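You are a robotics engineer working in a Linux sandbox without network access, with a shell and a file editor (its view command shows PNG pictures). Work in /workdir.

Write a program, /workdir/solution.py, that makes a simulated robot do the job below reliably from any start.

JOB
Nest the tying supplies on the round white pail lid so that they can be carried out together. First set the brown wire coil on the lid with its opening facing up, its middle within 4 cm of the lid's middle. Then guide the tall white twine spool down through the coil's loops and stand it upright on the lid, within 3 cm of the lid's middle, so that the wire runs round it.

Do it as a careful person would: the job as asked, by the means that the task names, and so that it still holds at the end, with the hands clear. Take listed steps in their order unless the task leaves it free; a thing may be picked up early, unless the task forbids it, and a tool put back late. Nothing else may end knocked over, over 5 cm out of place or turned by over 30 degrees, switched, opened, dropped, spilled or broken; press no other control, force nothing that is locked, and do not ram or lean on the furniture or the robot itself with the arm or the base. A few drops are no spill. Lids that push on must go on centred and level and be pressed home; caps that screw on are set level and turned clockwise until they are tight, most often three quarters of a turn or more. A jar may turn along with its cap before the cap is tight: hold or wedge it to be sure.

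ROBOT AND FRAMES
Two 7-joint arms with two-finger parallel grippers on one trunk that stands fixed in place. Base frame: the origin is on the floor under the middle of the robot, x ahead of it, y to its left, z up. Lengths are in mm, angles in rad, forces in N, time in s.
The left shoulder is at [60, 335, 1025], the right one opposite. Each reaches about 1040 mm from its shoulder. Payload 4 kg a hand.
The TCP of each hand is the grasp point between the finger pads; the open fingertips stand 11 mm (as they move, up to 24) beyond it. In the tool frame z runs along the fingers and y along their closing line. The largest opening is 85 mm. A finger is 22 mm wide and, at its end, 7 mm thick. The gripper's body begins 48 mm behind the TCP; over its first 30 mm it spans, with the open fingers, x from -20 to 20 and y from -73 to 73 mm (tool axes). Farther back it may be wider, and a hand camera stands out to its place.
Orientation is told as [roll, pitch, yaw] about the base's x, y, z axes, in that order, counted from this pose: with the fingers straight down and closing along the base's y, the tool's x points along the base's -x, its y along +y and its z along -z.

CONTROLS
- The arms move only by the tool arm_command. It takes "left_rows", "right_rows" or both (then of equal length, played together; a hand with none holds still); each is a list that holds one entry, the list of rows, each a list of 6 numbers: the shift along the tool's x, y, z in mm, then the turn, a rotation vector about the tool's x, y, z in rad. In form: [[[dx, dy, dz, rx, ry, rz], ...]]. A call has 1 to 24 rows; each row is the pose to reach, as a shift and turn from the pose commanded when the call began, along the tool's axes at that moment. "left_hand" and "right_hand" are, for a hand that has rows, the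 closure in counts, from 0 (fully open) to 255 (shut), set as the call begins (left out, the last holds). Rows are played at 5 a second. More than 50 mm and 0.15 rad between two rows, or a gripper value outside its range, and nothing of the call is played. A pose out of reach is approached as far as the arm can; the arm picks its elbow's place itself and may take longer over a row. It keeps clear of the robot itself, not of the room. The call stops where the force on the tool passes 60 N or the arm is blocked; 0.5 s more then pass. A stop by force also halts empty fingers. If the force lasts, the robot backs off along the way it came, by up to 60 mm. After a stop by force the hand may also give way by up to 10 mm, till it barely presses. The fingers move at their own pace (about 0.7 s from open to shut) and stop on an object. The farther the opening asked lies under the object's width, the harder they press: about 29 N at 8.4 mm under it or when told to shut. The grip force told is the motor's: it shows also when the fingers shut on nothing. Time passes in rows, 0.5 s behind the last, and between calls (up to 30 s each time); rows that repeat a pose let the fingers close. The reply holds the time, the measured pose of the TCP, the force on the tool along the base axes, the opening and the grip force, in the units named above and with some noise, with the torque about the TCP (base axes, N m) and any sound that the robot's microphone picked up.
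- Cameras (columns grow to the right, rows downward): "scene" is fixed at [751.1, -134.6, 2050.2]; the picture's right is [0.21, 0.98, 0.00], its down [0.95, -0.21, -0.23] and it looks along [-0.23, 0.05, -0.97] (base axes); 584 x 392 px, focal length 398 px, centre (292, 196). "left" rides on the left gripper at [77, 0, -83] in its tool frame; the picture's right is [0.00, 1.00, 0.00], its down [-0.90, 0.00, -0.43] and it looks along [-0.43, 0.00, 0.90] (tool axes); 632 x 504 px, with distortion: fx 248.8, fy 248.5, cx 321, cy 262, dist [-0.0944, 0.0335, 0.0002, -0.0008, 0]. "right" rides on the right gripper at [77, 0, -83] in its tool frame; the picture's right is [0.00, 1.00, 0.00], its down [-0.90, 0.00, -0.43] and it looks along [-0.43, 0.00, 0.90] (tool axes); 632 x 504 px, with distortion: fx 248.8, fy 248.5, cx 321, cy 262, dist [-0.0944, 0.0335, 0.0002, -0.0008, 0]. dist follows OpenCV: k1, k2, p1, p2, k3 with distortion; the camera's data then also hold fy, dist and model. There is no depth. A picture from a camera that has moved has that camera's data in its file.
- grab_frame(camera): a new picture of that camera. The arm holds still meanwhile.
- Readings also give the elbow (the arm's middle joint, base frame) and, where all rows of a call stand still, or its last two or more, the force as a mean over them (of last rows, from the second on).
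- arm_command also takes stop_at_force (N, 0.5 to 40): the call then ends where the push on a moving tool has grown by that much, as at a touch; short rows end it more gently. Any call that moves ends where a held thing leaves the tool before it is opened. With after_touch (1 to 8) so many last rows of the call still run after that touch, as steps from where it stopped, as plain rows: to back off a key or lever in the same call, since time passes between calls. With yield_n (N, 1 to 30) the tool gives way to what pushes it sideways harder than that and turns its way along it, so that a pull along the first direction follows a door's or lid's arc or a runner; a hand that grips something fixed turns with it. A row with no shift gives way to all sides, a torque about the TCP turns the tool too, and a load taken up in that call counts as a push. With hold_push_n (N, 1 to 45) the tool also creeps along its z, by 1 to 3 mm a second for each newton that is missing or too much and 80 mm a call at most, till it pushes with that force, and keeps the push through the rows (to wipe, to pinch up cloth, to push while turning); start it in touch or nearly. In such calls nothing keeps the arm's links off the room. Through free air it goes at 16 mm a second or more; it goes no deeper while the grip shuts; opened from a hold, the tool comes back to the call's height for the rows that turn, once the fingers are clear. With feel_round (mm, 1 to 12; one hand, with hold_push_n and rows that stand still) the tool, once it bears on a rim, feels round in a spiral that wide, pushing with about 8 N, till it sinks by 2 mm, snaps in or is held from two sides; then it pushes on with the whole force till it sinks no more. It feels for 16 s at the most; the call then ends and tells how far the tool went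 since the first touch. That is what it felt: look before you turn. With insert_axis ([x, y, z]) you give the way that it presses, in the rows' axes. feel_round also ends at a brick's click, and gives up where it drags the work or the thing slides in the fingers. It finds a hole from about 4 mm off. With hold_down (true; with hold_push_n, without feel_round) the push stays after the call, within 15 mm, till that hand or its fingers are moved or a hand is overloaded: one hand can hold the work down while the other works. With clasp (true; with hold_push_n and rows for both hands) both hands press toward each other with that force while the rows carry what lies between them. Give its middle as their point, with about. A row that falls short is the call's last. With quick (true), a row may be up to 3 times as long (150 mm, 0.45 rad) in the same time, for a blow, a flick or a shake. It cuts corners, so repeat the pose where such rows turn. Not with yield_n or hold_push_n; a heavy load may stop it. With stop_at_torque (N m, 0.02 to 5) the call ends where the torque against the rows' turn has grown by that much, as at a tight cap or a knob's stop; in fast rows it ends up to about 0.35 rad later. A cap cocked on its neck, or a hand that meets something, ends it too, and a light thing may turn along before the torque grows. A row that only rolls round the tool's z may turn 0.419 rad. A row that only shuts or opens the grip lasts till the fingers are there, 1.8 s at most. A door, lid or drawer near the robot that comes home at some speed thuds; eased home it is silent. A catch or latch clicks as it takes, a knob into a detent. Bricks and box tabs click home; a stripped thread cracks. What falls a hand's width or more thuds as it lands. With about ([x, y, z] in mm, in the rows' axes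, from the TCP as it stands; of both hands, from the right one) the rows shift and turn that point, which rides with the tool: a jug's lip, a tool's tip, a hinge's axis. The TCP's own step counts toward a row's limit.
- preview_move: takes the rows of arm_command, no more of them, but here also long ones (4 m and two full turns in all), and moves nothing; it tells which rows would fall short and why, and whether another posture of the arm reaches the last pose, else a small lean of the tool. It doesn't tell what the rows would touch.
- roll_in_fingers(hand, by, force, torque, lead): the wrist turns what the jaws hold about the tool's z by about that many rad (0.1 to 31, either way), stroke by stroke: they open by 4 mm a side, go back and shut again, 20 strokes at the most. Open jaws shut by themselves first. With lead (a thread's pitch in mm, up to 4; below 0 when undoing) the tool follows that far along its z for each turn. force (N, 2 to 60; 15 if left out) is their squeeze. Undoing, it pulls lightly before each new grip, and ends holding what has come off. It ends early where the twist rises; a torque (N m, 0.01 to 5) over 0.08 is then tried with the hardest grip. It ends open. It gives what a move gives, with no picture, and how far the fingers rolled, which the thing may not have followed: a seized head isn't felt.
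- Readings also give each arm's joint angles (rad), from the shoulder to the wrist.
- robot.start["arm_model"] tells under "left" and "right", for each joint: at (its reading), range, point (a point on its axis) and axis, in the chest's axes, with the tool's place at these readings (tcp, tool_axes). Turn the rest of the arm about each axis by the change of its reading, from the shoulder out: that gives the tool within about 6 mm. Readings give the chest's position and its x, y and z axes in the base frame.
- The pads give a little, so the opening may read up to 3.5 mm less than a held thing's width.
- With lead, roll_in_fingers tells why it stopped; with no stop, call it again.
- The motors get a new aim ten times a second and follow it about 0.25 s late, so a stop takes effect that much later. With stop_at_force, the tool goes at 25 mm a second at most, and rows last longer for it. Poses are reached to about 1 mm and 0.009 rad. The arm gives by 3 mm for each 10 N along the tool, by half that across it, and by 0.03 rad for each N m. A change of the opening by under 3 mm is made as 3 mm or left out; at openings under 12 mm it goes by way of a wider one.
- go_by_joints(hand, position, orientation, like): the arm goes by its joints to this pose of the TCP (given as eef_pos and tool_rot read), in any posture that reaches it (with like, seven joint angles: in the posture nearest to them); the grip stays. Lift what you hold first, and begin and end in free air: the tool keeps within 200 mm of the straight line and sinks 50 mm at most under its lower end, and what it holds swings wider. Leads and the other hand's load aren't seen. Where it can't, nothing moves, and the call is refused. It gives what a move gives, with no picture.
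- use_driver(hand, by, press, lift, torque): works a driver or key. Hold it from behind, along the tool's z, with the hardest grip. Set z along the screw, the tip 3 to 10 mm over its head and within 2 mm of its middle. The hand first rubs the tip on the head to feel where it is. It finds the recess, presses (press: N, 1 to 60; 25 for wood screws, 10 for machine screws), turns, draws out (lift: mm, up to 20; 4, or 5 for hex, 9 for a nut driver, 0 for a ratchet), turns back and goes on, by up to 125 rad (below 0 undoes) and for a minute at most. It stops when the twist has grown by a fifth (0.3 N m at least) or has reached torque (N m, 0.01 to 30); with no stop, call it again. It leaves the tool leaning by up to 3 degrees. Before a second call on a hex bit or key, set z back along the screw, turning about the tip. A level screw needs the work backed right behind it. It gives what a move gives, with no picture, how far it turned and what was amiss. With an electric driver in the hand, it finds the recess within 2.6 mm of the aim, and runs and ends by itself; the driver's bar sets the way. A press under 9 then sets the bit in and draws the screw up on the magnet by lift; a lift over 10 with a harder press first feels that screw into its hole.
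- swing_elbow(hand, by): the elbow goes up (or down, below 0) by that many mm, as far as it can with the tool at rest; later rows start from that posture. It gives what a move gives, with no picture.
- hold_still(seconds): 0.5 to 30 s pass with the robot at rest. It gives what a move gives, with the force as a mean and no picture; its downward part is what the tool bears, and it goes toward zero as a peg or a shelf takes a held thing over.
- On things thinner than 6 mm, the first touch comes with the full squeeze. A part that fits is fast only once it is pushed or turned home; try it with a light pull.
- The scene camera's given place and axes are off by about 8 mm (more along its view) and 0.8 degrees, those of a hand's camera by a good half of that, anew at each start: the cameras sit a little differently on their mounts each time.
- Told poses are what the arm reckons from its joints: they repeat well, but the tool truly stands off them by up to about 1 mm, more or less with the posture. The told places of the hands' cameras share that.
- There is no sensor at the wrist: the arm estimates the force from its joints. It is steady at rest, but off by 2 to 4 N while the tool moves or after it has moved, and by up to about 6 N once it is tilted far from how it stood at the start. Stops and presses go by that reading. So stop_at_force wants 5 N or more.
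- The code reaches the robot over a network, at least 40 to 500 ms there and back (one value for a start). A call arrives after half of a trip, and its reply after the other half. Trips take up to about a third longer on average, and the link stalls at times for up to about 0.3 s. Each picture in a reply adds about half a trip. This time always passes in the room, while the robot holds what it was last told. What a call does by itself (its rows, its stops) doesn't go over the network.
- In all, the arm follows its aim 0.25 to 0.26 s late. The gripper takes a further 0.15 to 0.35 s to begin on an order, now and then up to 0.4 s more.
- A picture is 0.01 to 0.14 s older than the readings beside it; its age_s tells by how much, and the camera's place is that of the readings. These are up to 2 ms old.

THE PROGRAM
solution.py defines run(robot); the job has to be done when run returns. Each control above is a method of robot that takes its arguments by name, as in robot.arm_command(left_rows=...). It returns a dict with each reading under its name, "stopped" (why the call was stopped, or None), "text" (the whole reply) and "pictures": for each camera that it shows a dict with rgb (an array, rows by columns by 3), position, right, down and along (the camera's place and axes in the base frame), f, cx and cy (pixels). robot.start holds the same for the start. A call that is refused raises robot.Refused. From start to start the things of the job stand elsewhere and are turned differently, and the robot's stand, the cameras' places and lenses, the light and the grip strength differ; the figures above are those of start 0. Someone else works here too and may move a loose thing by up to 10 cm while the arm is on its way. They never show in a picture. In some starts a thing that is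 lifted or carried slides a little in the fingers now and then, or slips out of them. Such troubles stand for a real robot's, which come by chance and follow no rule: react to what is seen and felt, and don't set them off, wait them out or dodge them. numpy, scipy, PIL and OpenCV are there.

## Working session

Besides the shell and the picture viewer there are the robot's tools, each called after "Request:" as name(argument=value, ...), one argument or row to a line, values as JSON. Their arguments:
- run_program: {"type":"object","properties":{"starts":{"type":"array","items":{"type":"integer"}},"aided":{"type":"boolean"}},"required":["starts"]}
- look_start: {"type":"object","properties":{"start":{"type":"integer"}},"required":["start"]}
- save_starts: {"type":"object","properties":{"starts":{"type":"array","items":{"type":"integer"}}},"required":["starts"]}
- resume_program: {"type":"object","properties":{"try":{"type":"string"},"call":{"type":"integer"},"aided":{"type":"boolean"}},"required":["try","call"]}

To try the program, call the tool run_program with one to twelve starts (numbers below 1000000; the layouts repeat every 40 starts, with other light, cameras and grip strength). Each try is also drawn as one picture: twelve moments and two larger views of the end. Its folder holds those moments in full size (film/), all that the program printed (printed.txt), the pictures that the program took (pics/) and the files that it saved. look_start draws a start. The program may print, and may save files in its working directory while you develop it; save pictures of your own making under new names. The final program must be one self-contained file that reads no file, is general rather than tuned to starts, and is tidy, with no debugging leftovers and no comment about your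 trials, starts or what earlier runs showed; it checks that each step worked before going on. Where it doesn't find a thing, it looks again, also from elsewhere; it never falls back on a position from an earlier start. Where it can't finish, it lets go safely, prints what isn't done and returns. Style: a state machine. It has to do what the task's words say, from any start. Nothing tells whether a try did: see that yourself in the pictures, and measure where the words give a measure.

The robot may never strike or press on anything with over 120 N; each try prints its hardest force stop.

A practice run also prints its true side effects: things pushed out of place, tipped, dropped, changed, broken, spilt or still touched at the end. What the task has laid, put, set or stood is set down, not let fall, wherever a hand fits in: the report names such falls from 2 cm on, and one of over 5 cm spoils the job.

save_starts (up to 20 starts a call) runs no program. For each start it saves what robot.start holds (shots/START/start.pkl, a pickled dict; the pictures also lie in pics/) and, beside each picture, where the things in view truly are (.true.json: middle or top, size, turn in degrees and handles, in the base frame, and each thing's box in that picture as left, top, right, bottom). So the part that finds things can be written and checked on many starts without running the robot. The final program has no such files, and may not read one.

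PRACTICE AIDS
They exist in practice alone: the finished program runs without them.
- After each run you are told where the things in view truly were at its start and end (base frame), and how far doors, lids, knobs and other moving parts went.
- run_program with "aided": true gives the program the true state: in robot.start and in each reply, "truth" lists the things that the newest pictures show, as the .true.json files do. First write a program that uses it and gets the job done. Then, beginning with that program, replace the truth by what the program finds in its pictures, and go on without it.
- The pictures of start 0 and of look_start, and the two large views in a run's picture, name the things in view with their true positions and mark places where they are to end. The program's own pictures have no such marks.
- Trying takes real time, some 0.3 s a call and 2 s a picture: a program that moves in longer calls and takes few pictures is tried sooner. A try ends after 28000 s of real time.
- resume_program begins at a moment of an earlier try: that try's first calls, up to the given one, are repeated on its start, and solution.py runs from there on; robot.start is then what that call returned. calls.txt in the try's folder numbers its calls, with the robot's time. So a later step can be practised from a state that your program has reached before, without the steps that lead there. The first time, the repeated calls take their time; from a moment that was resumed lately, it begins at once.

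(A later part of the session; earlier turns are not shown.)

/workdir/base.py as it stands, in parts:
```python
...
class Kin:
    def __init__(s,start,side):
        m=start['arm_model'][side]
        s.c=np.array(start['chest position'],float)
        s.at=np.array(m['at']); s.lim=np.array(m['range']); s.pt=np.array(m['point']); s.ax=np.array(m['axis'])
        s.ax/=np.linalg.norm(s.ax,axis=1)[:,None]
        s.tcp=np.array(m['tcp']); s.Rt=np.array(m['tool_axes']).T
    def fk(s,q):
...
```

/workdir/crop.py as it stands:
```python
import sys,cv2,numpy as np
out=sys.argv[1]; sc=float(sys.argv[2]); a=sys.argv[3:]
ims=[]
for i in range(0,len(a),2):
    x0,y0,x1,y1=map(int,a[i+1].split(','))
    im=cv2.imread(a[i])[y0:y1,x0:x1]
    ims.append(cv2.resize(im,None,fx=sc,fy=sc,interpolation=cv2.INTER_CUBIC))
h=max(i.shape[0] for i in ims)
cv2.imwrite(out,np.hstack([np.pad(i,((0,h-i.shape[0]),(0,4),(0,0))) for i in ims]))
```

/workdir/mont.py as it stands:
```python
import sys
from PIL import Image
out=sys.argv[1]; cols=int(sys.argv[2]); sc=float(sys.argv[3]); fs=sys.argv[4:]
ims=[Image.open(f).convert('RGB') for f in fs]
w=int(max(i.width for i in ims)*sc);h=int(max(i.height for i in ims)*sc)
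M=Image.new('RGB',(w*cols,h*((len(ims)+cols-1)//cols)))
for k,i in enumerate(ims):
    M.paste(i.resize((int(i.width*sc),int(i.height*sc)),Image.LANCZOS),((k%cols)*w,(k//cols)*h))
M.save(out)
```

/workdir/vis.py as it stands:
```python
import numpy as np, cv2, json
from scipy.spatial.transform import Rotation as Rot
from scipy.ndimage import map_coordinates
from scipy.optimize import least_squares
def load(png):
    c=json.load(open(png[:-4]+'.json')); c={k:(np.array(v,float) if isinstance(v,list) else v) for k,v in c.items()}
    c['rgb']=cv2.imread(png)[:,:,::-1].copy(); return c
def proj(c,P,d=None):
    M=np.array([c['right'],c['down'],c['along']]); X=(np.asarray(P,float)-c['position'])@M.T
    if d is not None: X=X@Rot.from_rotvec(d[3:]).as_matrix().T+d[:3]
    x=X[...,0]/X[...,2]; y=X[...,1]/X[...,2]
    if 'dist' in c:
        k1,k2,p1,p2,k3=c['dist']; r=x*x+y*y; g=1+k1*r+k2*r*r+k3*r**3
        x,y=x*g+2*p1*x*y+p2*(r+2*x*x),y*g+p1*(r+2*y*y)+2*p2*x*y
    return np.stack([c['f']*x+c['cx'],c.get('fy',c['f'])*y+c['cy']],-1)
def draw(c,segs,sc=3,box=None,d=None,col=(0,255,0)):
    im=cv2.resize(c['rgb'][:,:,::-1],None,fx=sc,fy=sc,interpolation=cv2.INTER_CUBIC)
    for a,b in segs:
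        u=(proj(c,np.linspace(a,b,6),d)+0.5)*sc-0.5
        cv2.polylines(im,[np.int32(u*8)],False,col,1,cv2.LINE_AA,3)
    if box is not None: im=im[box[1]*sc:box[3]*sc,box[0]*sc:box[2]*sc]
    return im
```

View /workdir/b.png

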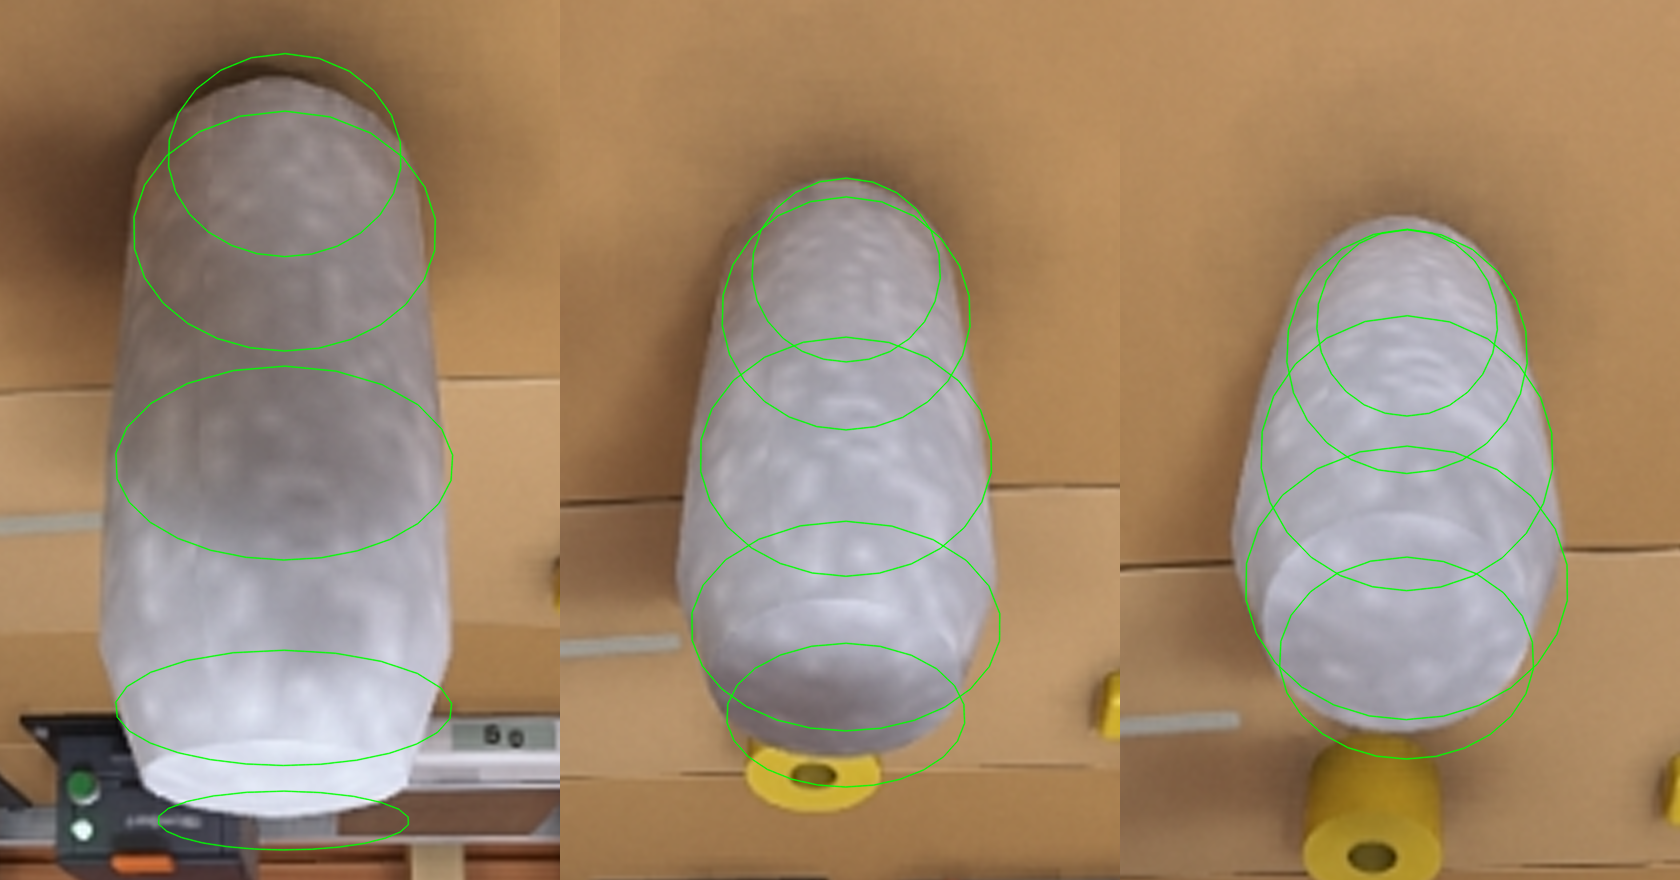

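```bash
cd /workdir; mkdir -p src
cat > src/a_kin.py <<'E'
import numpy as np
import cv2
from scipy.spatial.transform import Rotation

UP = np.array([0.0, 0.0, 1.0])
TOOL_DOWN = np.diag([-1.0, 1.0, -1.0])


def turn(axis, angle):
    """Rotation matrices about a base axis ('x', 'y' or 'z') for an angle or an array of angles."""
    angle = np.asarray(angle, float)
    vectors = angle.reshape(-1, 1) * np.eye(3)["xyz".index(axis)]
    return Rotation.from_rotvec(vectors).as_matrix().reshape(angle.shape + (3, 3))


def rotvec(matrix):
    return Rotation.from_matrix(matrix).as_rotvec()


def apply(matrix, vector):
    return np.einsum("...ij,...j->...i", matrix, vector)


def unit(vector):
    return vector / np.maximum(np.linalg.norm(vector, axis=-1, keepdims=True), 1e-9)


def wrap(angle):
    return (angle + np.pi) % (2 * np.pi) - np.pi


def grid(*axes):
    """All combinations of the given values, one flat array per argument."""
    return [a.ravel() for a in np.meshgrid(*axes, indexing="ij")]


class Kinematics:
    """One arm's joints, worked out for many postures at once."""

    def __init__(self, start, side):
        model = start["arm_model"][side]
        chest = np.array(start["chest position"], float)
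        self.at = np.array(model["at"], float)
        self.limits = np.array(model["range"], float)
        self.points = np.array(model["point"], float) + chest
        self.axes = unit(np.array(model["axis"], float))
        self.tcp = np.array(model["tcp"], float) + chest
        self.tool = np.array(model["tool_axes"], float).T
        self.cross = [np.cross(np.eye(3), axis) for axis in self.axes]
        self.shoulder = np.r_[self.points[0, :2], self.points[1, 2]]
        self.wrist_length = np.linalg.norm(self.tcp - self.points[5])

    def forward(self, q):
        """TCP, tool axes, joint points and joint axes of each posture."""
        rot = np.broadcast_to(np.eye(3), (len(q), 3, 3))
        shift = np.zeros((len(q), 3))
        points, axes = [], []
        for i, k in enumerate(self.cross):
            angle = (q[:, i] - self.at[i])[:, None, None]
            points.append(rot @ self.points[i] + shift)
            axes.append(rot @ self.axes[i])
            rot = rot @ (np.eye(3) + np.sin(angle) * k + (1 - np.cos(angle)) * (k @ k))
            shift = points[-1] - rot @ self.points[i]
        return rot @ self.tcp + shift, rot @ self.tool, np.stack(points, 1), np.stack(axes, 1)

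    def follow(self, q, position, rot, steps=4):
        """The postures nearest to q that reach the poses, how far they miss (mm), and their joint points."""
        for step in range(steps + 1):
            tcp, tool, points, axes = self.forward(q)
            twist = 0.5 * np.cross(tool, rot, axis=1).sum(2)
            error = np.concatenate([(position - tcp) / 300, twist], 1)
            if step == steps:
                break
            jacobian = np.concatenate([np.cross(axes, tcp[:, None] - points) / 300, axes], 2)
            gram = jacobian.transpose(0, 2, 1) @ jacobian + 2e-3 * np.eye(6)
            change = (jacobian @ np.linalg.solve(gram, error[..., None]))[..., 0]
            q = q + change / np.maximum(1, np.abs(change).max(1, keepdims=True) / 0.5)
        miss = 300 * np.linalg.norm(error, axis=1) + 100 * np.maximum(0, 2 - (tool * rot).sum((1, 2)))
        return q, miss, points

    def posture(self, position, rot):
        """An elbow-up posture for each pose."""
        wrist = position - self.wrist_length * rot[:, :, 2] - self.shoulder
        q = np.tile([0.0, 0.4, 0.0, 1.3, 0.0, 1.2, 0.0], (len(position), 1))
        q[:, 0] = np.arctan2(wrist[:, 1], wrist[:, 0]) * self.axes[0, 2]
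        _, tool, _, axes = self.forward(q)
        spin = np.arctan2((rot[:, :, 0] * tool[:, :, 1] - rot[:, :, 1] * tool[:, :, 0]).sum(1),
                          (rot[:, :, 0] * tool[:, :, 0] + rot[:, :, 1] * tool[:, :, 1]).sum(1))
        q[:, 6] = spin * np.sign((axes[:, 6] * tool[:, :, 2]).sum(1))
        return wrap(self.follow(q, position, rot, 14)[0])

    def ease(self, poses, q=None):
        """How much room (rad) the joints keep at the worst of a row of poses, and the first postures."""
        first = self.posture(*poses[0]) if q is None else np.tile(q, (len(poses[0][0]), 1))
        q, room = first, np.inf
        for position, rot in poses:
            q, miss, points = self.follow(q, position, rot)
            to_limit = np.minimum(q - self.limits[:, 0], self.limits[:, 1] - q).min(1)
            off_singular = np.minimum(q[:, 3] - 0.2, np.abs(q[:, 5]) - 0.1)
            elbow_high = (points[:, 3, 2] - self.shoulder[2] - 60) / 300
            wrist_ahead = (points[:, 5, 0] - self.shoulder[0] - 60) / 200
            room = np.minimum(room, np.minimum.reduce([to_limit, off_singular, elbow_high, wrist_ahead])
                              - np.maximum(0, miss - 4) / 20)
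        return room, first
E
cat > src/b_things.py <<'E'


BENCH_Z = 860.0
LID_RADIUS, LID_HEIGHT = 102.0, 24.0
SPOOL_HEIGHT = 175.0
COIL_HEIGHT = 147.0


def coil_corners():
    """Corners [loop, corner] of the coil's four oval loops. Origin: middle of its foot; its +y side is the high one."""
    loop = np.arange(4)[:, None]
    angle = np.arange(14) * 2 * np.pi / 14
    return np.stack([(151 - 8 * loop) * np.cos(angle),
                     (90.5 - 4.07 * loop) * np.sin(angle),
                     2.5 + loop * (36.2 + 11.1 * np.sin(angle))], -1)


COIL = coil_corners()
PAD_MIDDLE = 5.0


def coil_grip(side, lean, flip):
    """Tool poses in the coil's frame that pinch its two upper loops at the given sides of the oval."""
    middles = (COIL + np.roll(COIL, -1, 1)) / 2
    along = unit((np.roll(COIL, -1, 1) - COIL)[2:].mean(0))[side]
    normal = unit(np.cross(along, (middles[3] - middles[2])[side]))
    down = np.cross(along, normal)
    down = down * -np.sign(down[:, 2:])
    z = np.cos(lean)[:, None] * down + np.sin(lean)[:, None] * along
    y = normal * flip[:, None]
    return middles[2:].mean(0)[side] - PAD_MIDDLE * z, np.stack([np.cross(y, z), y, z], -1)
E
cat > study.py <<'E'
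exec(open('src/a_kin.py').read()+open('src/b_things.py').read())
import pickle,json,time
np.set_printoptions(suppress=True,precision=2,linewidth=150)
def truth(s): return {t['name']:t for t in json.load(open(f'shots/{s}/pics/000_scene.true.json'))['things']}
st=pickle.load(open('shots/0/start.pkl','rb')); K=Kinematics(st,'right')
side,lean,flip=grid(np.arange(8,13),np.radians(np.arange(-45,46,15)),[1,-1])
gp,gR=coil_grip(side,lean,flip)
for s in range(30):
    T=truth(s); c=np.r_[T['wire coil']['centre'][:2],860]; yaw=np.radians(T['wire coil']['yaw']); l=np.r_[T['pail lid']['centre'][:2],884]
    t0=time.time()
    i,dy=grid(np.arange(len(side)),np.radians(np.arange(-180,181,15)))
    def pose(pos,y,back=0):
        Rz=turn('z',y+0*dy); R=Rz@gR[i]; return pos+apply(Rz,gp[i])-back*R[:,:,2],R
    poses=[pose(c,yaw,70),pose(c,yaw)]+[pose(c+(l-c)*t*[1,1,0]+[0,0,50],yaw+dy*t) for t in np.linspace(0,1,8)]+[pose(l,yaw+dy),pose(l,yaw+dy,70)]
    room,q=K.ease(poses)
    out=[]
    for sd in (10,9,11,8,12):
        m=side[i]==sd; out.append(room[m].max())
    m=(side[i]==10)&(room>0.15)
    print(s,np.array(out),'yaws',sorted(set(np.round(np.degrees(wrap(yaw+dy[m]))/30).astype(int).tolist())),round(time.time()-t0,1))
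E
python3 study.py
```

```text
0 [ 0.24  0.63 -1.76  0.72 -1.35] yaws [2, 3] 0.5
1 [0.69 0.69 0.6  0.79 0.42] yaws [-1, 0, 1, 2, 3] 0.4
2 [0.56 0.84 0.37 0.81 0.77] yaws [-6, -5, -4, -3, -2, -1, 0, 1, 2, 3, 4, 5, 6] 0.4
3 [0.79 0.8  0.5  0.28 0.49] yaws [-1, 0, 1, 2] 0.4
4 [0.67 0.72 0.67 0.71 0.66] yaws [-6, -5, -4, -3, -2, -1, 0, 1, 2, 3, 4, 5, 6] 0.4
5 [0.78 0.81 0.78 0.8  0.66] yaws [-6, -5, -4, -3, -2, -1, 0, 1, 2, 3, 4, 5, 6] 0.6
6 [0.59 0.62 0.59 0.73 0.56] yaws [-6, -5, -4, -3, -2, -1, 0, 1, 2, 3, 4, 5, 6] 0.4
7 [0.81 0.81 0.79 0.69 0.84] yaws [-6, -5, -4, -3, -2, -1, 0, 1, 2, 3, 4, 5, 6] 0.4
8 [0.73 0.62 0.72 0.53 0.78] yaws [-6, -5, -4, -3, -2, -1, 0, 1, 2, 3, 4, 5, 6] 0.4
9 [0.7  0.69 0.7  0.66 0.67] yaws [-6, -5, -4, -3, -2, -1, 0, 1, 2, 3, 4, 5, 6] 0.4
10 [0.81 0.82 0.81 0.87 0.77] yaws [-6, -5, -4, -3, -2, -1, 0, 1, 2, 3, 4, 5, 6] 0.4
11 [0.69 0.81 0.78 0.67 0.8 ] yaws [-6, -5, -4, -3, -2, -1, 0, 1, 2, 3, 4, 5, 6] 0.4
12 [0.61 0.49 0.62 0.47 0.56] yaws [-6, -5, -4, -3, -2, -1, 0, 2, 3, 4, 6] 0.4
13 [0.57 0.57 0.62 0.59 0.6 ] yaws [-6, -5, -4, -3, -2, -1, 0, 1, 2, 3, 4, 5, 6] 0.4
14 [0.59 0.62 0.61 0.6  0.63] yaws [-6, -5, -4, -3, -2, -1, 0, 1, 2, 3, 4, 5, 6] 0.4
15 [0.71 0.69 0.66 0.61 0.39] yaws [-6, -5, -4, -3, -2, -1, 0, 1, 2, 3, 4, 6] 0.4
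16 [0.72 0.79 0.69 0.75 0.68] yaws [-6, -5, -4, -3, -2, -1, 0, 1, 2, 3, 4, 5, 6] 0.4
17 [0.7  0.67 0.78 0.69 0.79] yaws [-6, -5, -4, -3, -2, -1, 0, 1, 2, 3, 4, 5, 6] 0.4
18 [0.75 0.66 0.82 0.66 0.68] yaws [-6, -5, -4, -3, -2, -1, 0, 1, 2, 3, 4, 5, 6] 0.4
19 [0.8  0.79 0.69 0.73 0.6 ] yaws [-6, -5, -4, -3, -2, -1, 0, 2, 3, 4, 5, 6] 0.4
20 [0.75 0.76 0.76 0.75 0.58] yaws [-6, -5, -4, -3, -2, -1, 0, 1, 2, 3, 4, 5, 6] 0.4
21 [ 0.7   0.67  0.53  0.68 -0.81] yaws [-2, -1, 0, 1, 2, 3] 0.4
22 [0.77 0.74 0.65 0.83 0.72] yaws [-6, -5, -4, -3, -2, -1, 0, 1, 2, 3, 4, 5, 6] 0.4
23 [0.57 0.65 0.52 0.81 0.5 ] yaws [-6, -5, -4, -3, -2, -1, 0, 1, 2, 3, 4, 5, 6] 0.4
24 [0.69 0.67 0.69 0.73 0.7 ] yaws [-6, -5, -4, -3, -2, -1, 0, 1, 2, 3, 4, 5, 6] 0.4
25 [0.69 0.72 0.68 0.69 0.69] yaws [-6, -5, -4, -3, -2, -1, 0, 1, 2, 3, 4, 5, 6] 0.4
26 [0.84 0.78 0.83 0.79 0.84] yaws [-6, -5, -4, -3, -2, -1, 0, 1, 2, 3, 4, 5, 6] 0.4
27 [0.66 0.63 0.68 0.63 0.68] yaws [-6, -5, -4, -3, -2, -1, 0, 1, 2, 3, 4, 5, 6] 0.4
28 [0.82 0.83 0.84 0.86 0.74] yaws [-6, -5, -4, -3, -2, -1, 0, 1, 2, 3, 4, 5, 6] 0.4
29 [0.85 0.86 0.78 0.85 0.75] yaws [-6, -5, -4, -3, -2, -1, 0, 1, 2, 3, 4, 5, 6] 0.4
```

```bash
cd /workdir; cat > src/c_arm.py <<'E'


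class Arm:
    """Moves one arm to poses (position, tool axes) given in the base frame."""

    def __init__(self, robot, side):
        self.robot, self.side = robot, side
        self.kin = Kinematics(robot.start, side)
        self.read(robot.start)

    def read(self, reply):
        self.position = np.array(reply[f"{self.side}_eef_pos"], float)
        self.rot = Rotation.from_euler("xyz", reply[f"{self.side}_tool_rot"]).as_matrix() @ TOOL_DOWN
        self.joints = np.array(reply[f"{self.side}_joint angles"], float)
        self.opening = reply[f"{self.side}_gripper_width"]
        self.force = np.array(reply[f"{self.side}_ft_force"], float)
        self.stopped = reply["stopped"]
        self.reply = reply

    def rows(self, poses):
        return [[*map(float, self.rot.T @ (p - self.position)), *map(float, rotvec(self.rot.T @ r))] for p, r in poses]

    def command(self, rows, closure=None, **options):
        if closure is not None:
            options[f"{self.side}_hand"] = int(closure)
        self.read(self.robot.arm_command(**{f"{self.side}_rows": [rows]}, **options))

    def move(self, poses, step=35.0, closure=None, **options):
        """Goes through the poses, starting and ending gently. True if it got to the last one."""
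        poses = [(self.position, self.rot)] + list(poses)
        turns = [rotvec(a[1].T @ b[1]) for a, b in zip(poses, poses[1:])]
        lengths = [max(np.linalg.norm(b[0] - a[0]) / step, np.linalg.norm(t) * 380 / step, 1e-6)
                   for a, b, t in zip(poses, poses[1:], turns)]
        marks = np.r_[0, np.cumsum(lengths)]
        count = int(np.ceil(marks[-1])) + 1
        pace = np.minimum(1, np.minimum(np.arange(count) + 1, count - np.arange(count)) / 2)
        path = []
        for mark in marks[-1] * np.cumsum(pace) / pace.sum():
            i = min(np.searchsorted(marks, mark) - 1, len(lengths) - 1)
            part = (mark - marks[i]) / lengths[i]
            path.append((poses[i][0] + part * (poses[i + 1][0] - poses[i][0]),
                         poses[i][1] @ Rotation.from_rotvec(part * turns[i]).as_matrix()))
        for first in range(0, count, 24):
            piece = path[first:first + 24]
            self.command(self.rows(piece), closure, **options)
            if self.stopped or not self.is_at(*piece[-1]):
                return False
        return True

    def is_at(self, position, rot):
        return np.linalg.norm(position - self.position) < 6 and np.linalg.norm(rotvec(self.rot.T @ rot)) < 0.04

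    def shift(self, vector, **options):
        return self.move([(self.position + vector, self.rot)], **options)

    def grip(self, closure):
        self.command([[0.0] * 6] * 3, closure)

    def travel(self, position, rot, joints):
        """Goes by the joints to a pose in free air. True if it got there."""
        try:
            self.read(self.robot.go_by_joints(
                hand=self.side, position=[float(v) for v in position], like=[float(v) for v in joints],
                orientation=[float(v) for v in Rotation.from_matrix(rot @ TOOL_DOWN).as_euler("xyz")]))
        except self.robot.Refused:
            return False
        return self.is_at(position, rot)
E
cat > aid1.py <<'E'

np.set_printoptions(suppress=True,precision=2,linewidth=170)
def leaning(azimuth,tilt):
    return turn('z',azimuth)@turn('y',-np.asarray(tilt))@turn('z',np.pi)@TOOL_DOWN
def run(robot):
    R=Arm(robot,'right'); L=Arm(robot,'left')
    T={t['name']:t for t in robot.start['truth']}
    def truth(cam,tag=''):
        r=robot.grab_frame(camera=cam)
        for t in r['truth']: T[t['name']]=t
        print('  ',tag,cam,[(t['name'][:5],t['centre'],t['yaw'],t['tilt'],t['foot_top_z']) for t in r['truth'] if t['name'] in ('wire coil','pail lid','twine spool')])
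    def log(A,tag,ok=None):
        print(tag,ok,'t',A.reply['t'],A.position,'q',A.joints,'w',A.opening,A.reply[A.side+'_gripper_force'],'F',A.force,A.stopped,[l for l in A.reply['text'].split('\n') if not l.startswith(('left_','right_','chest','t:')) and 'joints allow' not in l])
    def xy(n,z): return np.r_[T[n]['centre'][:2],z]
    def view(A,tgt):
        az,tilt,dist=grid(np.radians(np.arange(-180,180,15)),np.radians([15,25,35,45,55]),[260,300])
        Rm=leaning(az,tilt); p=tgt-apply(Rm,np.array([55,0,-83.]))-Rm[:,:,2]*dist[:,None]
        room,q=A.kin.ease([(p,Rm)]); b=np.argmax(np.minimum(room,.4)-.2*abs(tilt-.5)-.05*abs(wrap(az-np.arctan2(*(tgt-A.kin.shoulder)[1::-1])))-(p[:,2]<1090))
        ok=A.travel(p[b],Rm[b],q[b]); log(A,'view',ok); truth(A.side)
    view(L,xy('twine spool',950))
    view(R,xy('pail lid',884))
    view(R,xy('wire coil',920))
    c=xy('wire coil',860); yaw=np.radians(T['wire coil']['yaw']); l=xy('pail lid',884)
    side,lean,flip=grid(np.arange(9,12),np.radians(np.arange(-45,46,15)),[1,-1]); gp,gR=coil_grip(side,lean,flip)
    i,dy=grid(np.arange(len(side)),np.radians(np.arange(-180,181,15)))
    def pose(pos,y,back=0):
        Rz=turn('z',y+0*dy); Rm=Rz@gR[i]; return pos+apply(Rz,gp[i])-back*Rm[:,:,2],Rm
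    poses=[pose(c,yaw,110),pose(c,yaw)]+[pose(c+(l-c)*t*[1,1,0]+[0,0,45],yaw+dy*t) for t in np.linspace(0,1,8)]+[pose(l,yaw+dy),pose(l,yaw+dy,100)]
    room,q=R.kin.ease(poses)
    b=np.argmax(np.minimum(room,.4)-.1*abs(side[i]-10)-.1*abs(lean[i])-.03*abs(dy)-.1*abs(wrap(yaw+dy-1.1)))
    print('plan',side[i[b]],lean[i[b]],flip[i[b]],dy[b],room[b],q[b]); P=[(p[b],r[b]) for p,r in poses]
    qq=q[b:b+1]
    for p,r in P: qq,_,_=R.kin.follow(qq,p[None],r[None])
    print('predicted end',qq)
    log(R,'pre',R.travel(*P[0],q[b])); truth('right','pregrasp')
    c2=xy('wire coil',860)
    if np.linalg.norm(c2-c)>3 or abs(np.radians(T['wire coil']['yaw'])-yaw)>.03:
        print('COIL MOVED'); c=c2; d0=np.radians(T['wire coil']['yaw'])-yaw; yaw+=d0; dy=dy-d0
        poses=[pose(c,yaw,110),pose(c,yaw)]+[pose(c+(l-c)*t*[1,1,0]+[0,0,45],yaw+dy*t) for t in np.linspace(0,1,8)]+[pose(l,yaw+dy),pose(l,yaw+dy,100)]
        P=[(p[b],r[b]) for p,r in poses]; R.move(P[:1])
    log(R,'down',R.move([P[1]],closure=100,step=25))
    R.grip(255); log(R,'grip'); truth('right','gripped')
    log(R,'lift',R.move([P[2]],step=15)); truth('right','lifted'); truth('scene')
    log(R,'carry',R.move(P[3:10],step=25)); truth('right','over lid')
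    R.read(robot.hold_still(seconds=.6)); log(R,'still')
    off=xy('pail lid',884)-xy('wire coil',884); print('off',off)
    R.shift(off,step=25)
    log(R,'set',R.shift(np.array([0,0,-24.]),step=6,stop_at_force=6)); truth('right','set')
    R.grip(100); log(R,'open')
    log(R,'up',R.shift(-110*R.rot[:,2],step=25)); R.grip(0); truth('right','released')
    R.shift(np.array([0,0,50.]))
    p=np.array([[380,-330,1150.]]); Rm=leaning(np.array([.9]),np.array([.6])); log(R,'park',R.travel(p[0],Rm[0],R.kin.posture(p,Rm)[0])); truth('right'); truth('scene')
    # spool
    s=xy('twine spool',860+140); l=xy('pail lid',884+140); cy=np.radians(T['wire coil']['yaw'])
    tilt,a0,a1=grid(np.radians([25,35,45,55]),np.radians(np.arange(-120,121,15)),np.radians(np.arange(-120,121,15)))
    def mk(s):
        R0=leaning(a0,tilt); o=0*a0[:,None]
        return [(s-100*R0[:,:,2],R0),(s+o,R0),(s+o+[0,0,100],R0)]+[(o+s+(l-s)*t*[1,1,0]+[0,0,24+147+15],leaning(a0+(a1-a0)*t,tilt)) for t in np.linspace(0,1,5)]+[(l+o+[0,0,80],leaning(a1,tilt)),(l+o,leaning(a1,tilt))]
    poses=mk(s); room,q=L.kin.ease(poses)
    b=np.argmax(np.minimum(room,.4)-.2*abs(tilt-.7)-.03*abs(a1-a0)-.1*abs(wrap(a1-cy-np.pi/2)))
    print('plan',tilt[b],a0[b],a1[b],room[b],q[b]); P=[(p[b],r[b]) for p,r in poses]
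    qq=q[b:b+1]
    for p,r in P: qq,_,_=L.kin.follow(qq,p[None],r[None])
    print('predicted end',qq)
    log(L,'pre',L.travel(*P[0],q[b])); truth('left','pregrasp')
    s2=xy('twine spool',1000)
    if np.linalg.norm(s2-s)>2: print('SPOOL MOVED'); P=[(p[b],r[b]) for p,r in mk(s2)]
    L.move(P[:1]); log(L,'down',L.move([P[1]],step=15)); truth('left','around')
    L.grip(255); log(L,'grip'); truth('left','gripped')
    log(L,'lift',L.move(P[2:4],step=20)); truth('left','lifted')
    L.read(robot.hold_still(seconds=.6)); log(L,'still')
    log(L,'carry',L.move(P[4:8],step=25)); truth('left','over');truth('right')
    log(L,'lower',L.move([P[8],(P[9][0]+[0,0,12],P[9][1])],step=20)); truth('right')
    log(L,'set',L.shift(np.array([0,0,-20.]),step=4,stop_at_force=6)); truth('right','set')
    L.grip(0); log(L,'open')
    log(L,'up',L.shift(-110*L.rot[:,2],step=15)); truth('left','end')
E
cat src/a_kin.py src/b_things.py src/c_arm.py aid1.py > solution.py
```

```text
(no output)
```

Request:
run_program(
  starts=[4],
  aided=true,
)

```text
start 4: the program ran to its end; ended at 93 s after 49 calls; force stops 0; side effects: twine ball was dropped, not set down; twine spool was let fall 6 cm into its place; picture: runs/005_start4/film.png
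truly, at the start (base frame, mm): wire coil middle [483.0, -446.0, 933.0], turned -143.0 degrees; pail lid middle [524.0, -3.0, 872.0], turned 57.0 degrees; twine spool middle [568.0, 405.0, 947.0], turned -119.0 degrees; glass stirring rod middle [673.0, 235.0, 864.0], turned 176.0 degrees; fuel beaker middle [731.0, 61.0, 908.0], turned -96.0 degrees
truly, at the end (base frame, mm): wire coil middle [524.0, -2.0, 957.0], turned 67.0 degrees; pail lid middle [524.0, -3.0, 872.0], turned 57.0 degrees; fuel beaker middle [731.0, 61.0, 908.0], turned -96.0 degrees; glass stirring rod middle [673.0, 235.0, 864.0], turned 176.0 degrees; lye beaker middle [701.0, -137.0, 895.0], turned -96.0 degrees; oil beaker middle [809.0, -58.0, 908.0], turned -96.0 degrees; catch beaker middle [839.0, 140.0, 908.0], turned -96.0 degrees; magnetic stir bar middle [711.0, -229.0, 864.0], turned -106.0 degrees; tag roll middle [733.0, 382.0, 885.0], turned 174.0 degrees; methanol beaker middle [780.0, -246.0, 908.0], turned -96.0 degrees
truly, parts that move: acidity meter switch slides from 0 (shut) to 12 (open) mm: -0 at the start, -0 to -0 on the way, -0 at the end; stirrer hotplate stir switch turns from 0 (shut) to 70 (open) degrees: 0 at the start, 0 to 0 on the way, 0 at the end; stirrer hotplate heat dial turns from 0 (shut) to 140 (open) degrees: 0 at the start, 0 to 0 on the way, 0 at the end; label printer print key slides from 0 (shut) to 5 (open) mm: -0 at the start, -0 to -0 on the way, -0 at the end; flow cup cock turns from 0 (shut) to 90 (open) degrees: -0 at the start, -0 to -0 on the way, -0 at the end; bench scale tare key slides from 0 (shut) to 5 (open) mm: -0 at the start, -0 to -0 on the way, -0 at the end
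.78  0.55 -0.29  1.6  -0.71  1.13  1.94] w 79.5 39.8 F [-3.2  2.1  2. ] None []
   gripped left [('wire ', [524.0, -2.0, 957.0], 67.0, 0, [883.0, 1030.0]), ('pail ', [524.0, -3.0, 872.0], 57.0, 0, [860.0, 884.0]), ('twine', [568.0, 405.0, 948.0], -118.0, 0, [860.0, 1035.0])]
lift False t 78.1 [ 568.1  404.6 1107.5] q [-0.77  0.45 -0.28  1.4  -0.68  1.36  1.72] w 40.8 1.8 F [-0.7  1.9  1.9] stopped in row 7 (left hand): the held thing left the tool; the commanded pose is now the measured one ['stopped in row 7 (left hand): the held thing left the tool; the commanded pose is now the measured one']
   lifted left [('wire ', [524.0, -2.0, 957.0], 67.0, 0, [883.0, 1030.0]), ('pail ', [524.0, -3.0, 872.0], 57.0, 0, [860.0, 884.0]), ('twine', [566.0, 404.0, 948.0], -121.0, 0, [860.0, 1035.0])]
still None t 79.4 [ 567.7  404.5 1107.4] q [-0.77  0.45 -0.28  1.4  -0.68  1.36  1.72] w 0.0 33.2 F [-1.6 -0.4  1.4] None []
carry True t 83.9 [ 523.7   -2.5 1186.3] q [-0.01  0.6  -0.53  0.94 -0.48  1.53  1.4 ] w 0.0 33.4 F [-1.3  1.8  1.2] None []
   over left [('wire ', [524.0, -2.0, 957.0], 67.0, 0, [883.0, 1030.0]), ('pail ', [524.0, -3.0, 872.0], 57.0, 0, [860.0, 884.0]), ('twine', [566.0, 404.0, 948.0], -121.0, 0, [860.0, 1035.0])]
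    right [('wire ', [524.0, -2.0, 957.0], 67.0, 0, [883.0, 1030.0]), ('pail ', [524.0, -3.0, 872.0], 57.0, 0, [860.0, 884.0]), ('twine', [566.0, 404.0, 948.0], -121.0, 0, [860.0, 1035.0])]
lower True t 86.4 [ 523.4   -3.7 1036.4] q [-0.07  0.68 -0.54  1.31 -0.49  1.19  1.65] w 0.0 33.2 F [-1.   0.8  2.3] None []
    right [('wire ', [524.0, -2.0, 957.0], 67.0, 0, [883.0, 1030.0]), ('pail ', [524.0, -3.0, 872.0], 57.0, 0, [860.0, 884.0]), ('twine', [566.0, 404.0, 948.0], -121.0, 0, [860.0, 1035.0])]
set True t 88.2 [ 523.3   -3.7 1016.6] q [-0.07  0.7  -0.55  1.35 -0.49  1.14  1.68] w 0.0 32.8 F [-2.4  2.1  4.4] None []
   set right [('wire ', [524.0, -2.0, 957.0], 67.0, 0, [883.0, 1030.0]), ('pail ', [524.0, -3.0, 872.0], 57.0, 0, [860.0, 884.0]), ('twine', [566.0, 404.0, 948.0], -121.0, 0, [860.0, 1035.0])]
open None t 90.3 [ 523.4   -3.7 1016.7] q [-0.07  0.7  -0.55  1.35 -0.49  1.14  1.68] w 85.2 0.1 F [-2.4  2.1  4.2] None []
up True t 92.7 [ 544.1   72.1 1094.2] q [-0.19  0.65 -0.54  1.16 -0.47  1.43  1.65] w 85.2 0.0 F [-1.6  0.6  2. ] None []
   end left [('wire ', [524.0, -2.0, 957.0], 67.0, 0, [883.0, 1030.0]), ('pail ', [524.0, -3.0, 872.0], 57.0, 0, [860.0, 884.0]), ('twine', [566.0, 404.0, 948.0], -121.0, 0, [860.0, 1035.0])]
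```

```bash
cd /workdir; D=$(ls -d runs/* | tail -1); echo $D; cat $D/printed.txt | cut -c1-260
```

```text
runs/005_start4
view True t 9.1 [ 431.   368.5 1123.8] q [-0.03 -0.16 -0.01  1.85  0.12  1.03 -0.28] w 85.2 0.0 F [ 2.6 -1.4  0.1] None []
    left [('wire ', [483.0, -446.0, 933.0], -143.0, 0, [859.0, 1006.0]), ('pail ', [524.0, -3.0, 872.0], 57.0, 0, [860.0, 884.0]), ('twine', [568.0, 405.0, 947.0], -119.0, 0, [860.0, 1035.0])]
view True t 18.0 [ 415.8  -65.6 1020.9] q [ 0.73  0.08  0.05  1.96  0.11  0.67 -0.22] w 85.2 0.0 F [-1.1 -0.9 -1.6] None []
    right [('wire ', [483.0, -446.0, 933.0], -143.0, 0, [859.0, 1006.0]), ('pail ', [524.0, -3.0, 872.0], 57.0, 0, [860.0, 884.0]), ('twine', [568.0, 405.0, 947.0], -119.0, 0, [860.0, 1035.0])]
view True t 21.4 [ 346.2 -409.9 1093.2] q [-0.29 -0.35  0.    2.07 -0.02  0.99  0.04] w 85.2 0.1 F [-0.2 -0.2 -1.4] None []
    right [('wire ', [483.0, -446.0, 933.0], -143.0, 0, [859.0, 1006.0]), ('pail ', [524.0, -3.0, 872.0], 57.0, 0, [860.0, 884.0]), ('twine', [568.0, 405.0, 947.0], -119.0, 0, [860.0, 1035.0])]
plan 10 0.0 -1 -2.6179938779914944 0.5321523584971779 [-0.28  0.3  -0.04  1.53 -0.09  1.43  0.91]
predicted end [[ 0.81  0.69  0.52  0.9  -0.21  1.51 -2.38]]
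pre True t 25.0 [ 446.2 -397.3 1039.3] q [-0.27  0.3  -0.03  1.53 -0.09  1.43  0.91] w 85.2 0.0 F [-0.4  2.5 -0.3] None []
   pregrasp right [('wire ', [483.0, -446.0, 933.0], -143.0, 0, [859.0, 1006.0]), ('pail ', [524.0, -3.0, 872.0], 57.0, 0, [860.0, 884.0]), ('twine', [568.0, 405.0, 947.0], -119.0, 0, [860.0, 1035.0])]
down True t 26.8 [ 436.8 -383.8  931.2] q [-0.26  0.39 -0.04  1.79 -0.1   1.09  0.91] w 52.5 0.0 F [ 0.4  0.7 -0.7] None []
grip None t 29.0 [ 436.7 -383.9  931.5] q [-0.25  0.38 -0.04  1.79 -0.09  1.09  0.91] w 4.8 38.3 F [-0.1  0.7 -0.6] None []
   gripped right [('wire ', [483.0, -446.0, 933.0], -143.0, 0, [859.0, 1006.0]), ('pail ', [524.0, -3.0, 872.0], 57.0, 0, [860.0, 884.0]), ('twine', [568.0, 405.0, 947.0], -119.0, 0, [860.0, 1035.0])]
lift True t 30.5 [ 435.9 -384.3  975.4] q [-0.26  0.33 -0.04  1.71 -0.1   1.22  0.91] w 4.8 38.1 F [-1.2  1.9 -3.4] None []
   lifted right [('wire ', [483.0, -446.0, 976.0], -143.0, 1, [901.0, 1051.0]), ('pail ', [524.0, -3.0, 872.0], 57.0, 0, [860.0, 884.0]), ('twine', [568.0, 405.0, 947.0], -119.0, 0, [860.0, 1035.0])]
    scene [('wire ', [483.0, -446.0, 976.0], -143.0, 1, [901.0, 1051.0]), ('pail ', [524.0, -3.0, 872.0], 57.0, 0, [860.0, 884.0]), ('twine', [568.0, 405.0, 947.0], -119.0, 0, [860.0, 1035.0])]
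carry True t 40.1 [595.9 -33.8 976.4] q [ 0.8   0.74  0.52  1.05 -0.24  1.31 -2.35] w 4.8 37.9 F [-0.5 -0.1 -4.2] None []
   over lid right [('wire ', [526.0, -4.0, 978.0], 67.0, 0, [904.0, 1052.0]), ('pail ', [524.0, -3.0, 872.0], 57.0, 0, [860.0, 884.0]), ('twine', [568.0, 405.0, 947.0], -119.0, 0, [860.0, 1035.0])]
still None t 41.4 [596.1 -33.7 976. ] q [ 0.8   0.75  0.52  1.05 -0.24  1.32 -2.35] w 4.8 38.5 F [-1.2  0.5 -4. ] None []
off [-2.  1.  0.]
set True t 44.0 [594.3 -32.1 955.2] q [ 0.81  0.76  0.51  1.1  -0.25  1.25 -2.35] w 4.8 39.0 F [-0.4  0.9  2. ] None []
   set right [('wire ', [524.0, -2.0, 957.0], 67.0, 0, [883.0, 1030.0]), ('pail ', [524.0, -3.0, 872.0], 57.0, 0, [860.0, 884.0]), ('twine', [568.0, 405.0, 947.0], -119.0, 0, [860.0, 1035.0])]
open None t 46.7 [594.  -32.1 955.2] q [ 0.81  0.76  0.51  1.1  -0.24  1.26 -2.35] w 51.9 0.1 F [-0.5  1.3 -0.2] None []
up True t 48.7 [ 578.4  -26.4 1060.9] q [ 0.81  0.69  0.53  0.89 -0.22  1.53 -2.38] w 51.9 0.1 F [ 1.6  0.8 -0.3] None []
   released right [('wire ', [524.0, -2.0, 957.0], 67.0, 0, [883.0, 1030.0]), ('pail ', [524.0, -3.0, 872.0], 57.0, 0, [860.0, 884.0]), ('twine', [568.0, 405.0, 947.0], -119.0, 0, [860.0, 1035.0])]
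park True t 63.9 [ 380.5 -329.5 1149.6] q [-0.68 -0.14 -0.08  1.83 -0.62  1.44  1.57] w 84.9 0.1 F [-1.1 -4.  -2.1] None []
    right [('wire ', [524.0, -2.0, 957.0], 67.0, 0, [883.0, 1030.0]), ('pail ', [524.0, -3.0, 872.0], 57.0, 0, [860.0, 884.0]), ('twine', [568.0, 405.0, 947.0], -119.0, 0, [860.0, 1035.0])]
    scene [('wire ', [524.0, -2.0, 957.0], 67.0, 0, [883.0, 1030.0]), ('pail ', [524.0, -3.0, 872.0], 57.0, 0, [860.0, 884.0]), ('twine', [568.0, 405.0, 947.0], -119.0, 0, [860.0, 1035.0])]
plan 0.7853981633974483 -1.0471975511965976 -1.8325957145940461 0.5019094662245582 [-0.89  0.49 -0.25  1.44 -0.67  1.4   1.89]
predicted end [[-0.06  0.69 -0.53  1.34 -0.5   1.16  1.68]]
pre True t 71.3 [ 532.6  466.3 1070.8] q [-0.89  0.49 -0.25  1.44 -0.67  1.4   1.89] w 85.2 0.1 F [-1.2 -0.1  3.8] None []
   pregrasp left [('wire ', [524.0, -2.0, 957.0], 67.0, 0, [883.0, 1030.0]), ('pail ', [524.0, -3.0, 872.0], 57.0, 0, [860.0, 884.0]), ('twine', [568.0, 405.0, 947.0], -119.0, 0, [860.0, 1035.0])]
down True t 74.5 [568.  404.3 999.1] q [-0.78  0.56 -0.29  1.6  -0.71  1.13  1.94] w 85.2 0.1 F [-1.4  0.7  2.6] None []
   around left [('wire ', [524.0, -2.0, 957.0], 67.0, 0, [883.0, 1030.0]), ('pail ', [524.0, -3.0, 872.0], 57.0, 0, [860.0, 884.0]), ('twine', [568.0, 405.0, 947.0], -119.0, 0, [860.0, 1035.0])]
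grip None t 76.1 [567.5 404.8 999.5] q [-0.78  0.55 -0.29  1.6  -0.71  1.13  1.94] w 79.5 39.8 F [-3.2  2.1  2. ] None []
   gripped left [('wire ', [524.0, -2.0, 957.0], 67.0, 0, [883.0, 1030.0]), ('pail ', [524.0, -3.0, 872.0], 57.0, 0, [860.0, 884.0]), ('twine', [568.0, 405.0, 948.0], -118.0, 0, [860.0, 1035.0])]
lift False t 78.1 [ 568.1  404.6 1107.5] q [-0.77  0.45 -0.28  1.4  -0.68  1.36  1.72] w 40.8 1.8 F [-0.7  1.9  1.9] stopped in row 7 (left hand): the held thing left the tool; the commanded pose is now the measured one ['stopped in row 7 (left hand): the held
   lifted left [('wire ', [524.0, -2.0, 957.0], 67.0, 0, [883.0, 1030.0]), ('pail ', [524.0, -3.0, 872.0], 57.0, 0, [860.0, 884.0]), ('twine', [566.0, 404.0, 948.0], -121.0, 0, [860.0, 1035.0])]
still None t 79.4 [ 567.7  404.5 1107.4] q [-0.77  0.45 -0.28  1.4  -0.68  1.36  1.72] w 0.0 33.2 F [-1.6 -0.4  1.4] None []
carry True t 83.9 [ 523.7   -2.5 1186.3] q [-0.01  0.6  -0.53  0.94 -0.48  1.53  1.4 ] w 0.0 33.4 F [-1.3  1.8  1.2] None []
   over left [('wire ', [524.0, -2.0, 957.0], 67.0, 0, [883.0, 1030.0]), ('pail ', [524.0, -3.0, 872.0], 57.0, 0, [860.0, 884.0]), ('twine', [566.0, 404.0, 948.0], -121.0, 0, [860.0, 1035.0])]
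    right [('wire ', [524.0, -2.0, 957.0], 67.0, 0, [883.0, 1030.0]), ('pail ', [524.0, -3.0, 872.0], 57.0, 0, [860.0, 884.0]), ('twine', [566.0, 404.0, 948.0], -121.0, 0, [860.0, 1035.0])]
lower True t 86.4 [ 523.4   -3.7 1036.4] q [-0.07  0.68 -0.54  1.31 -0.49  1.19  1.65] w 0.0 33.2 F [-1.   0.8  2.3] None []
    right [('wire ', [524.0, -2.0, 957.0], 67.0, 0, [883.0, 1030.0]), ('pail ', [524.0, -3.0, 872.0], 57.0, 0, [860.0, 884.0]), ('twine', [566.0, 404.0, 948.0], -121.0, 0, [860.0, 1035.0])]
set True t 88.2 [ 523.3   -3.7 1016.6] q [-0.07  0.7  -0.55  1.35 -0.49  1.14  1.68] w 0.0 32.8 F [-2.4  2.1  4.4] None []
   set right [('wire ', [524.0, -2.0, 957.0], 67.0, 0, [883.0, 1030.0]), ('pail ', [524.0, -3.0, 872.0], 57.0, 0, [860.0, 884.0]), ('twine', [566.0, 404.0, 948.0], -121.0, 0, [860.0, 1035.0])]
open None t 90.3 [ 523.4   -3.7 1016.7] q [-0.07  0.7  -0.55  1.35 -0.49  1.14  1.68] w 85.2 0.1 F [-2.4  2.1  4.2] None []
up True t 92.7 [ 544.1   72.1 1094.2] q [-0.19  0.65 -0.54  1.16 -0.47  1.43  1.65] w 85.2 0.0 F [-1.6  0.6  2. ] None []
   end left [('wire ', [524.0, -2.0, 957.0], 67.0, 0, [883.0, 1030.0]), ('pail ', [524.0, -3.0, 872.0], 57.0, 0, [860.0, 884.0]), ('twine', [566.0, 404.0, 948.0], -121.0, 0, [860.0, 1035.0])]
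```

```bash
cd /workdir; P=runs/005_start4/pics; ls $P/*.png | xargs -n1 basename | tr '\n' ' '; R=($(ls $P/*right.png)); L=($(ls $P/*left.png)); python3 mont.py a.png 3 0.85 ${R[3]} ${R[5]} ${R[6]} ${L[2]} ${L[3]} ${L[4]}
```

```text
000_left.png 000_right.png 000_scene.png 003_left.png 006_right.png 008_right.png 011_right.png 014_right.png 017_right.png 018_scene.png 022_right.png 027_right.png 032_right.png 037_right.png 038_scene.png 041_left.png 044_left.png 046_left.png 049_left.png 053_left.png 054_right.png 056_right.png 058_right.png 062_left.png 
```

View /workdir/a.png

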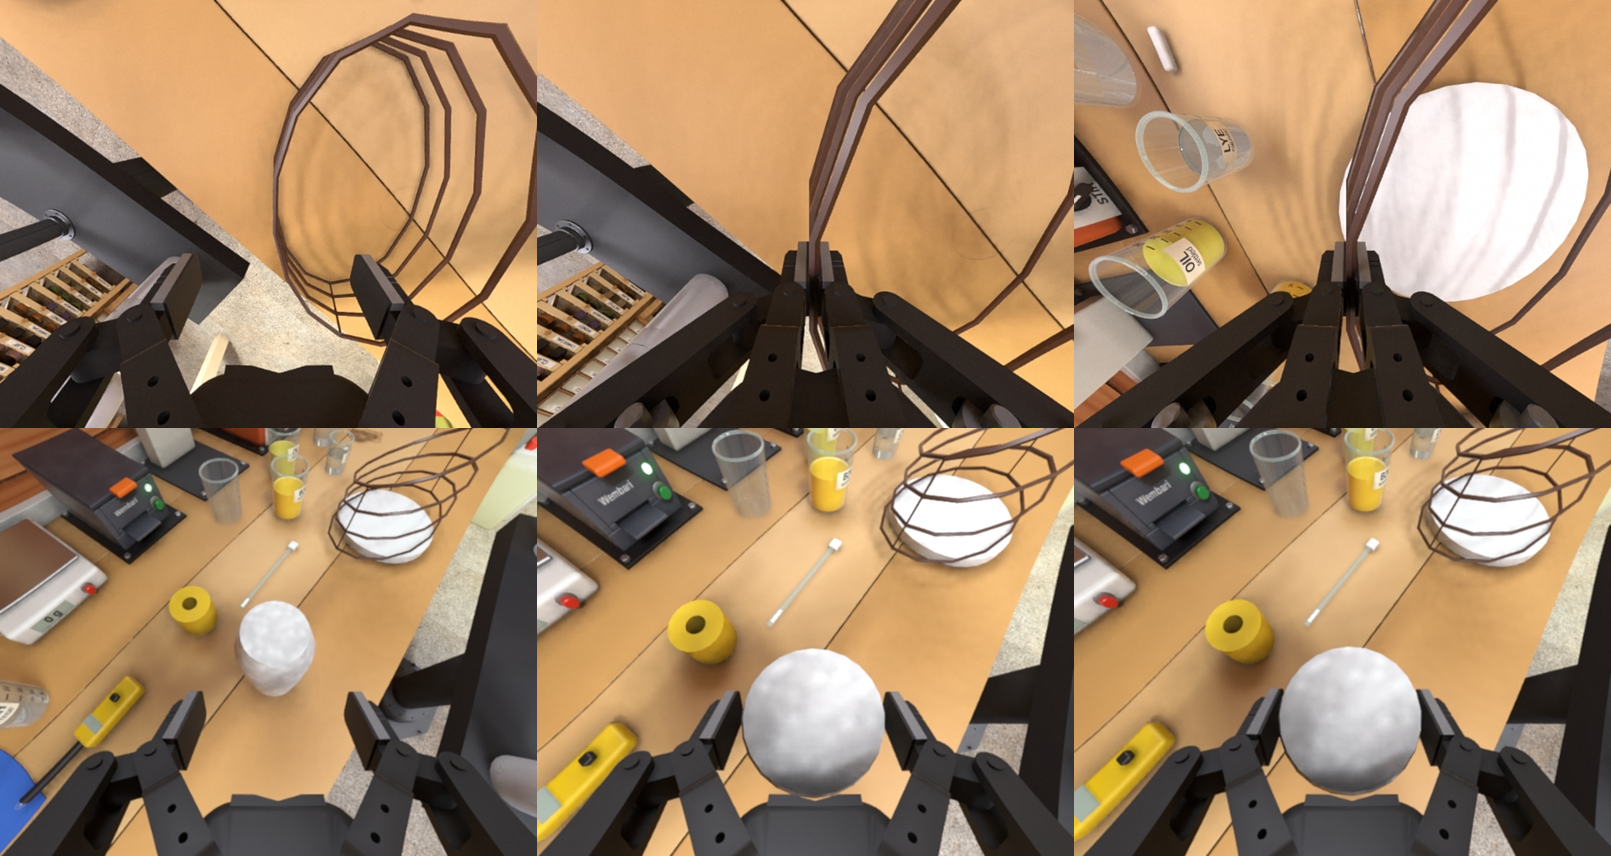

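```bash
cd /workdir; sed -n '30,42p' runs/005_start4/calls.txt | tr '\n' ';'; cat > aid2.py <<'E'

np.set_printoptions(suppress=True,precision=1,linewidth=170)
def run(robot):
    L=Arm(robot,'left')
    def truth(cam,tag=''):
        r=robot.grab_frame(camera=cam)
        print('  ',tag,[(t['centre'],t['yaw'],t['tilt'],t['foot_top_z']) for t in r['truth'] if t['name'] in ('twine spool',)],L.position,L.opening,L.force,L.stopped,L.reply['t'])
    L.read(robot.hold_still(seconds=1)); truth('left','pre')
    L.grip(255); L.read(robot.hold_still(seconds=1)); truth('left','grip')
    for k in range(9):
        L.shift(np.array([0,0,12.]),step=12); truth('left','up')
    L.read(robot.hold_still(seconds=3)); truth('left','still')
E
cat src/a_kin.py src/b_things.py src/c_arm.py aid2.py > solution.py
```

```text
30 71.3 s go_by_joints;31 71.3 s grab_frame;32 72.3 s arm_command;33 74.5 s arm_command;34 74.5 s grab_frame;35 76.1 s arm_command;36 76.2 s grab_frame;37 78.1 s arm_command;38 78.2 s grab_frame;39 79.4 s hold_still;40 83.9 s arm_command;41 83.9 s grab_frame;42 84.0 s grab_frame;
```

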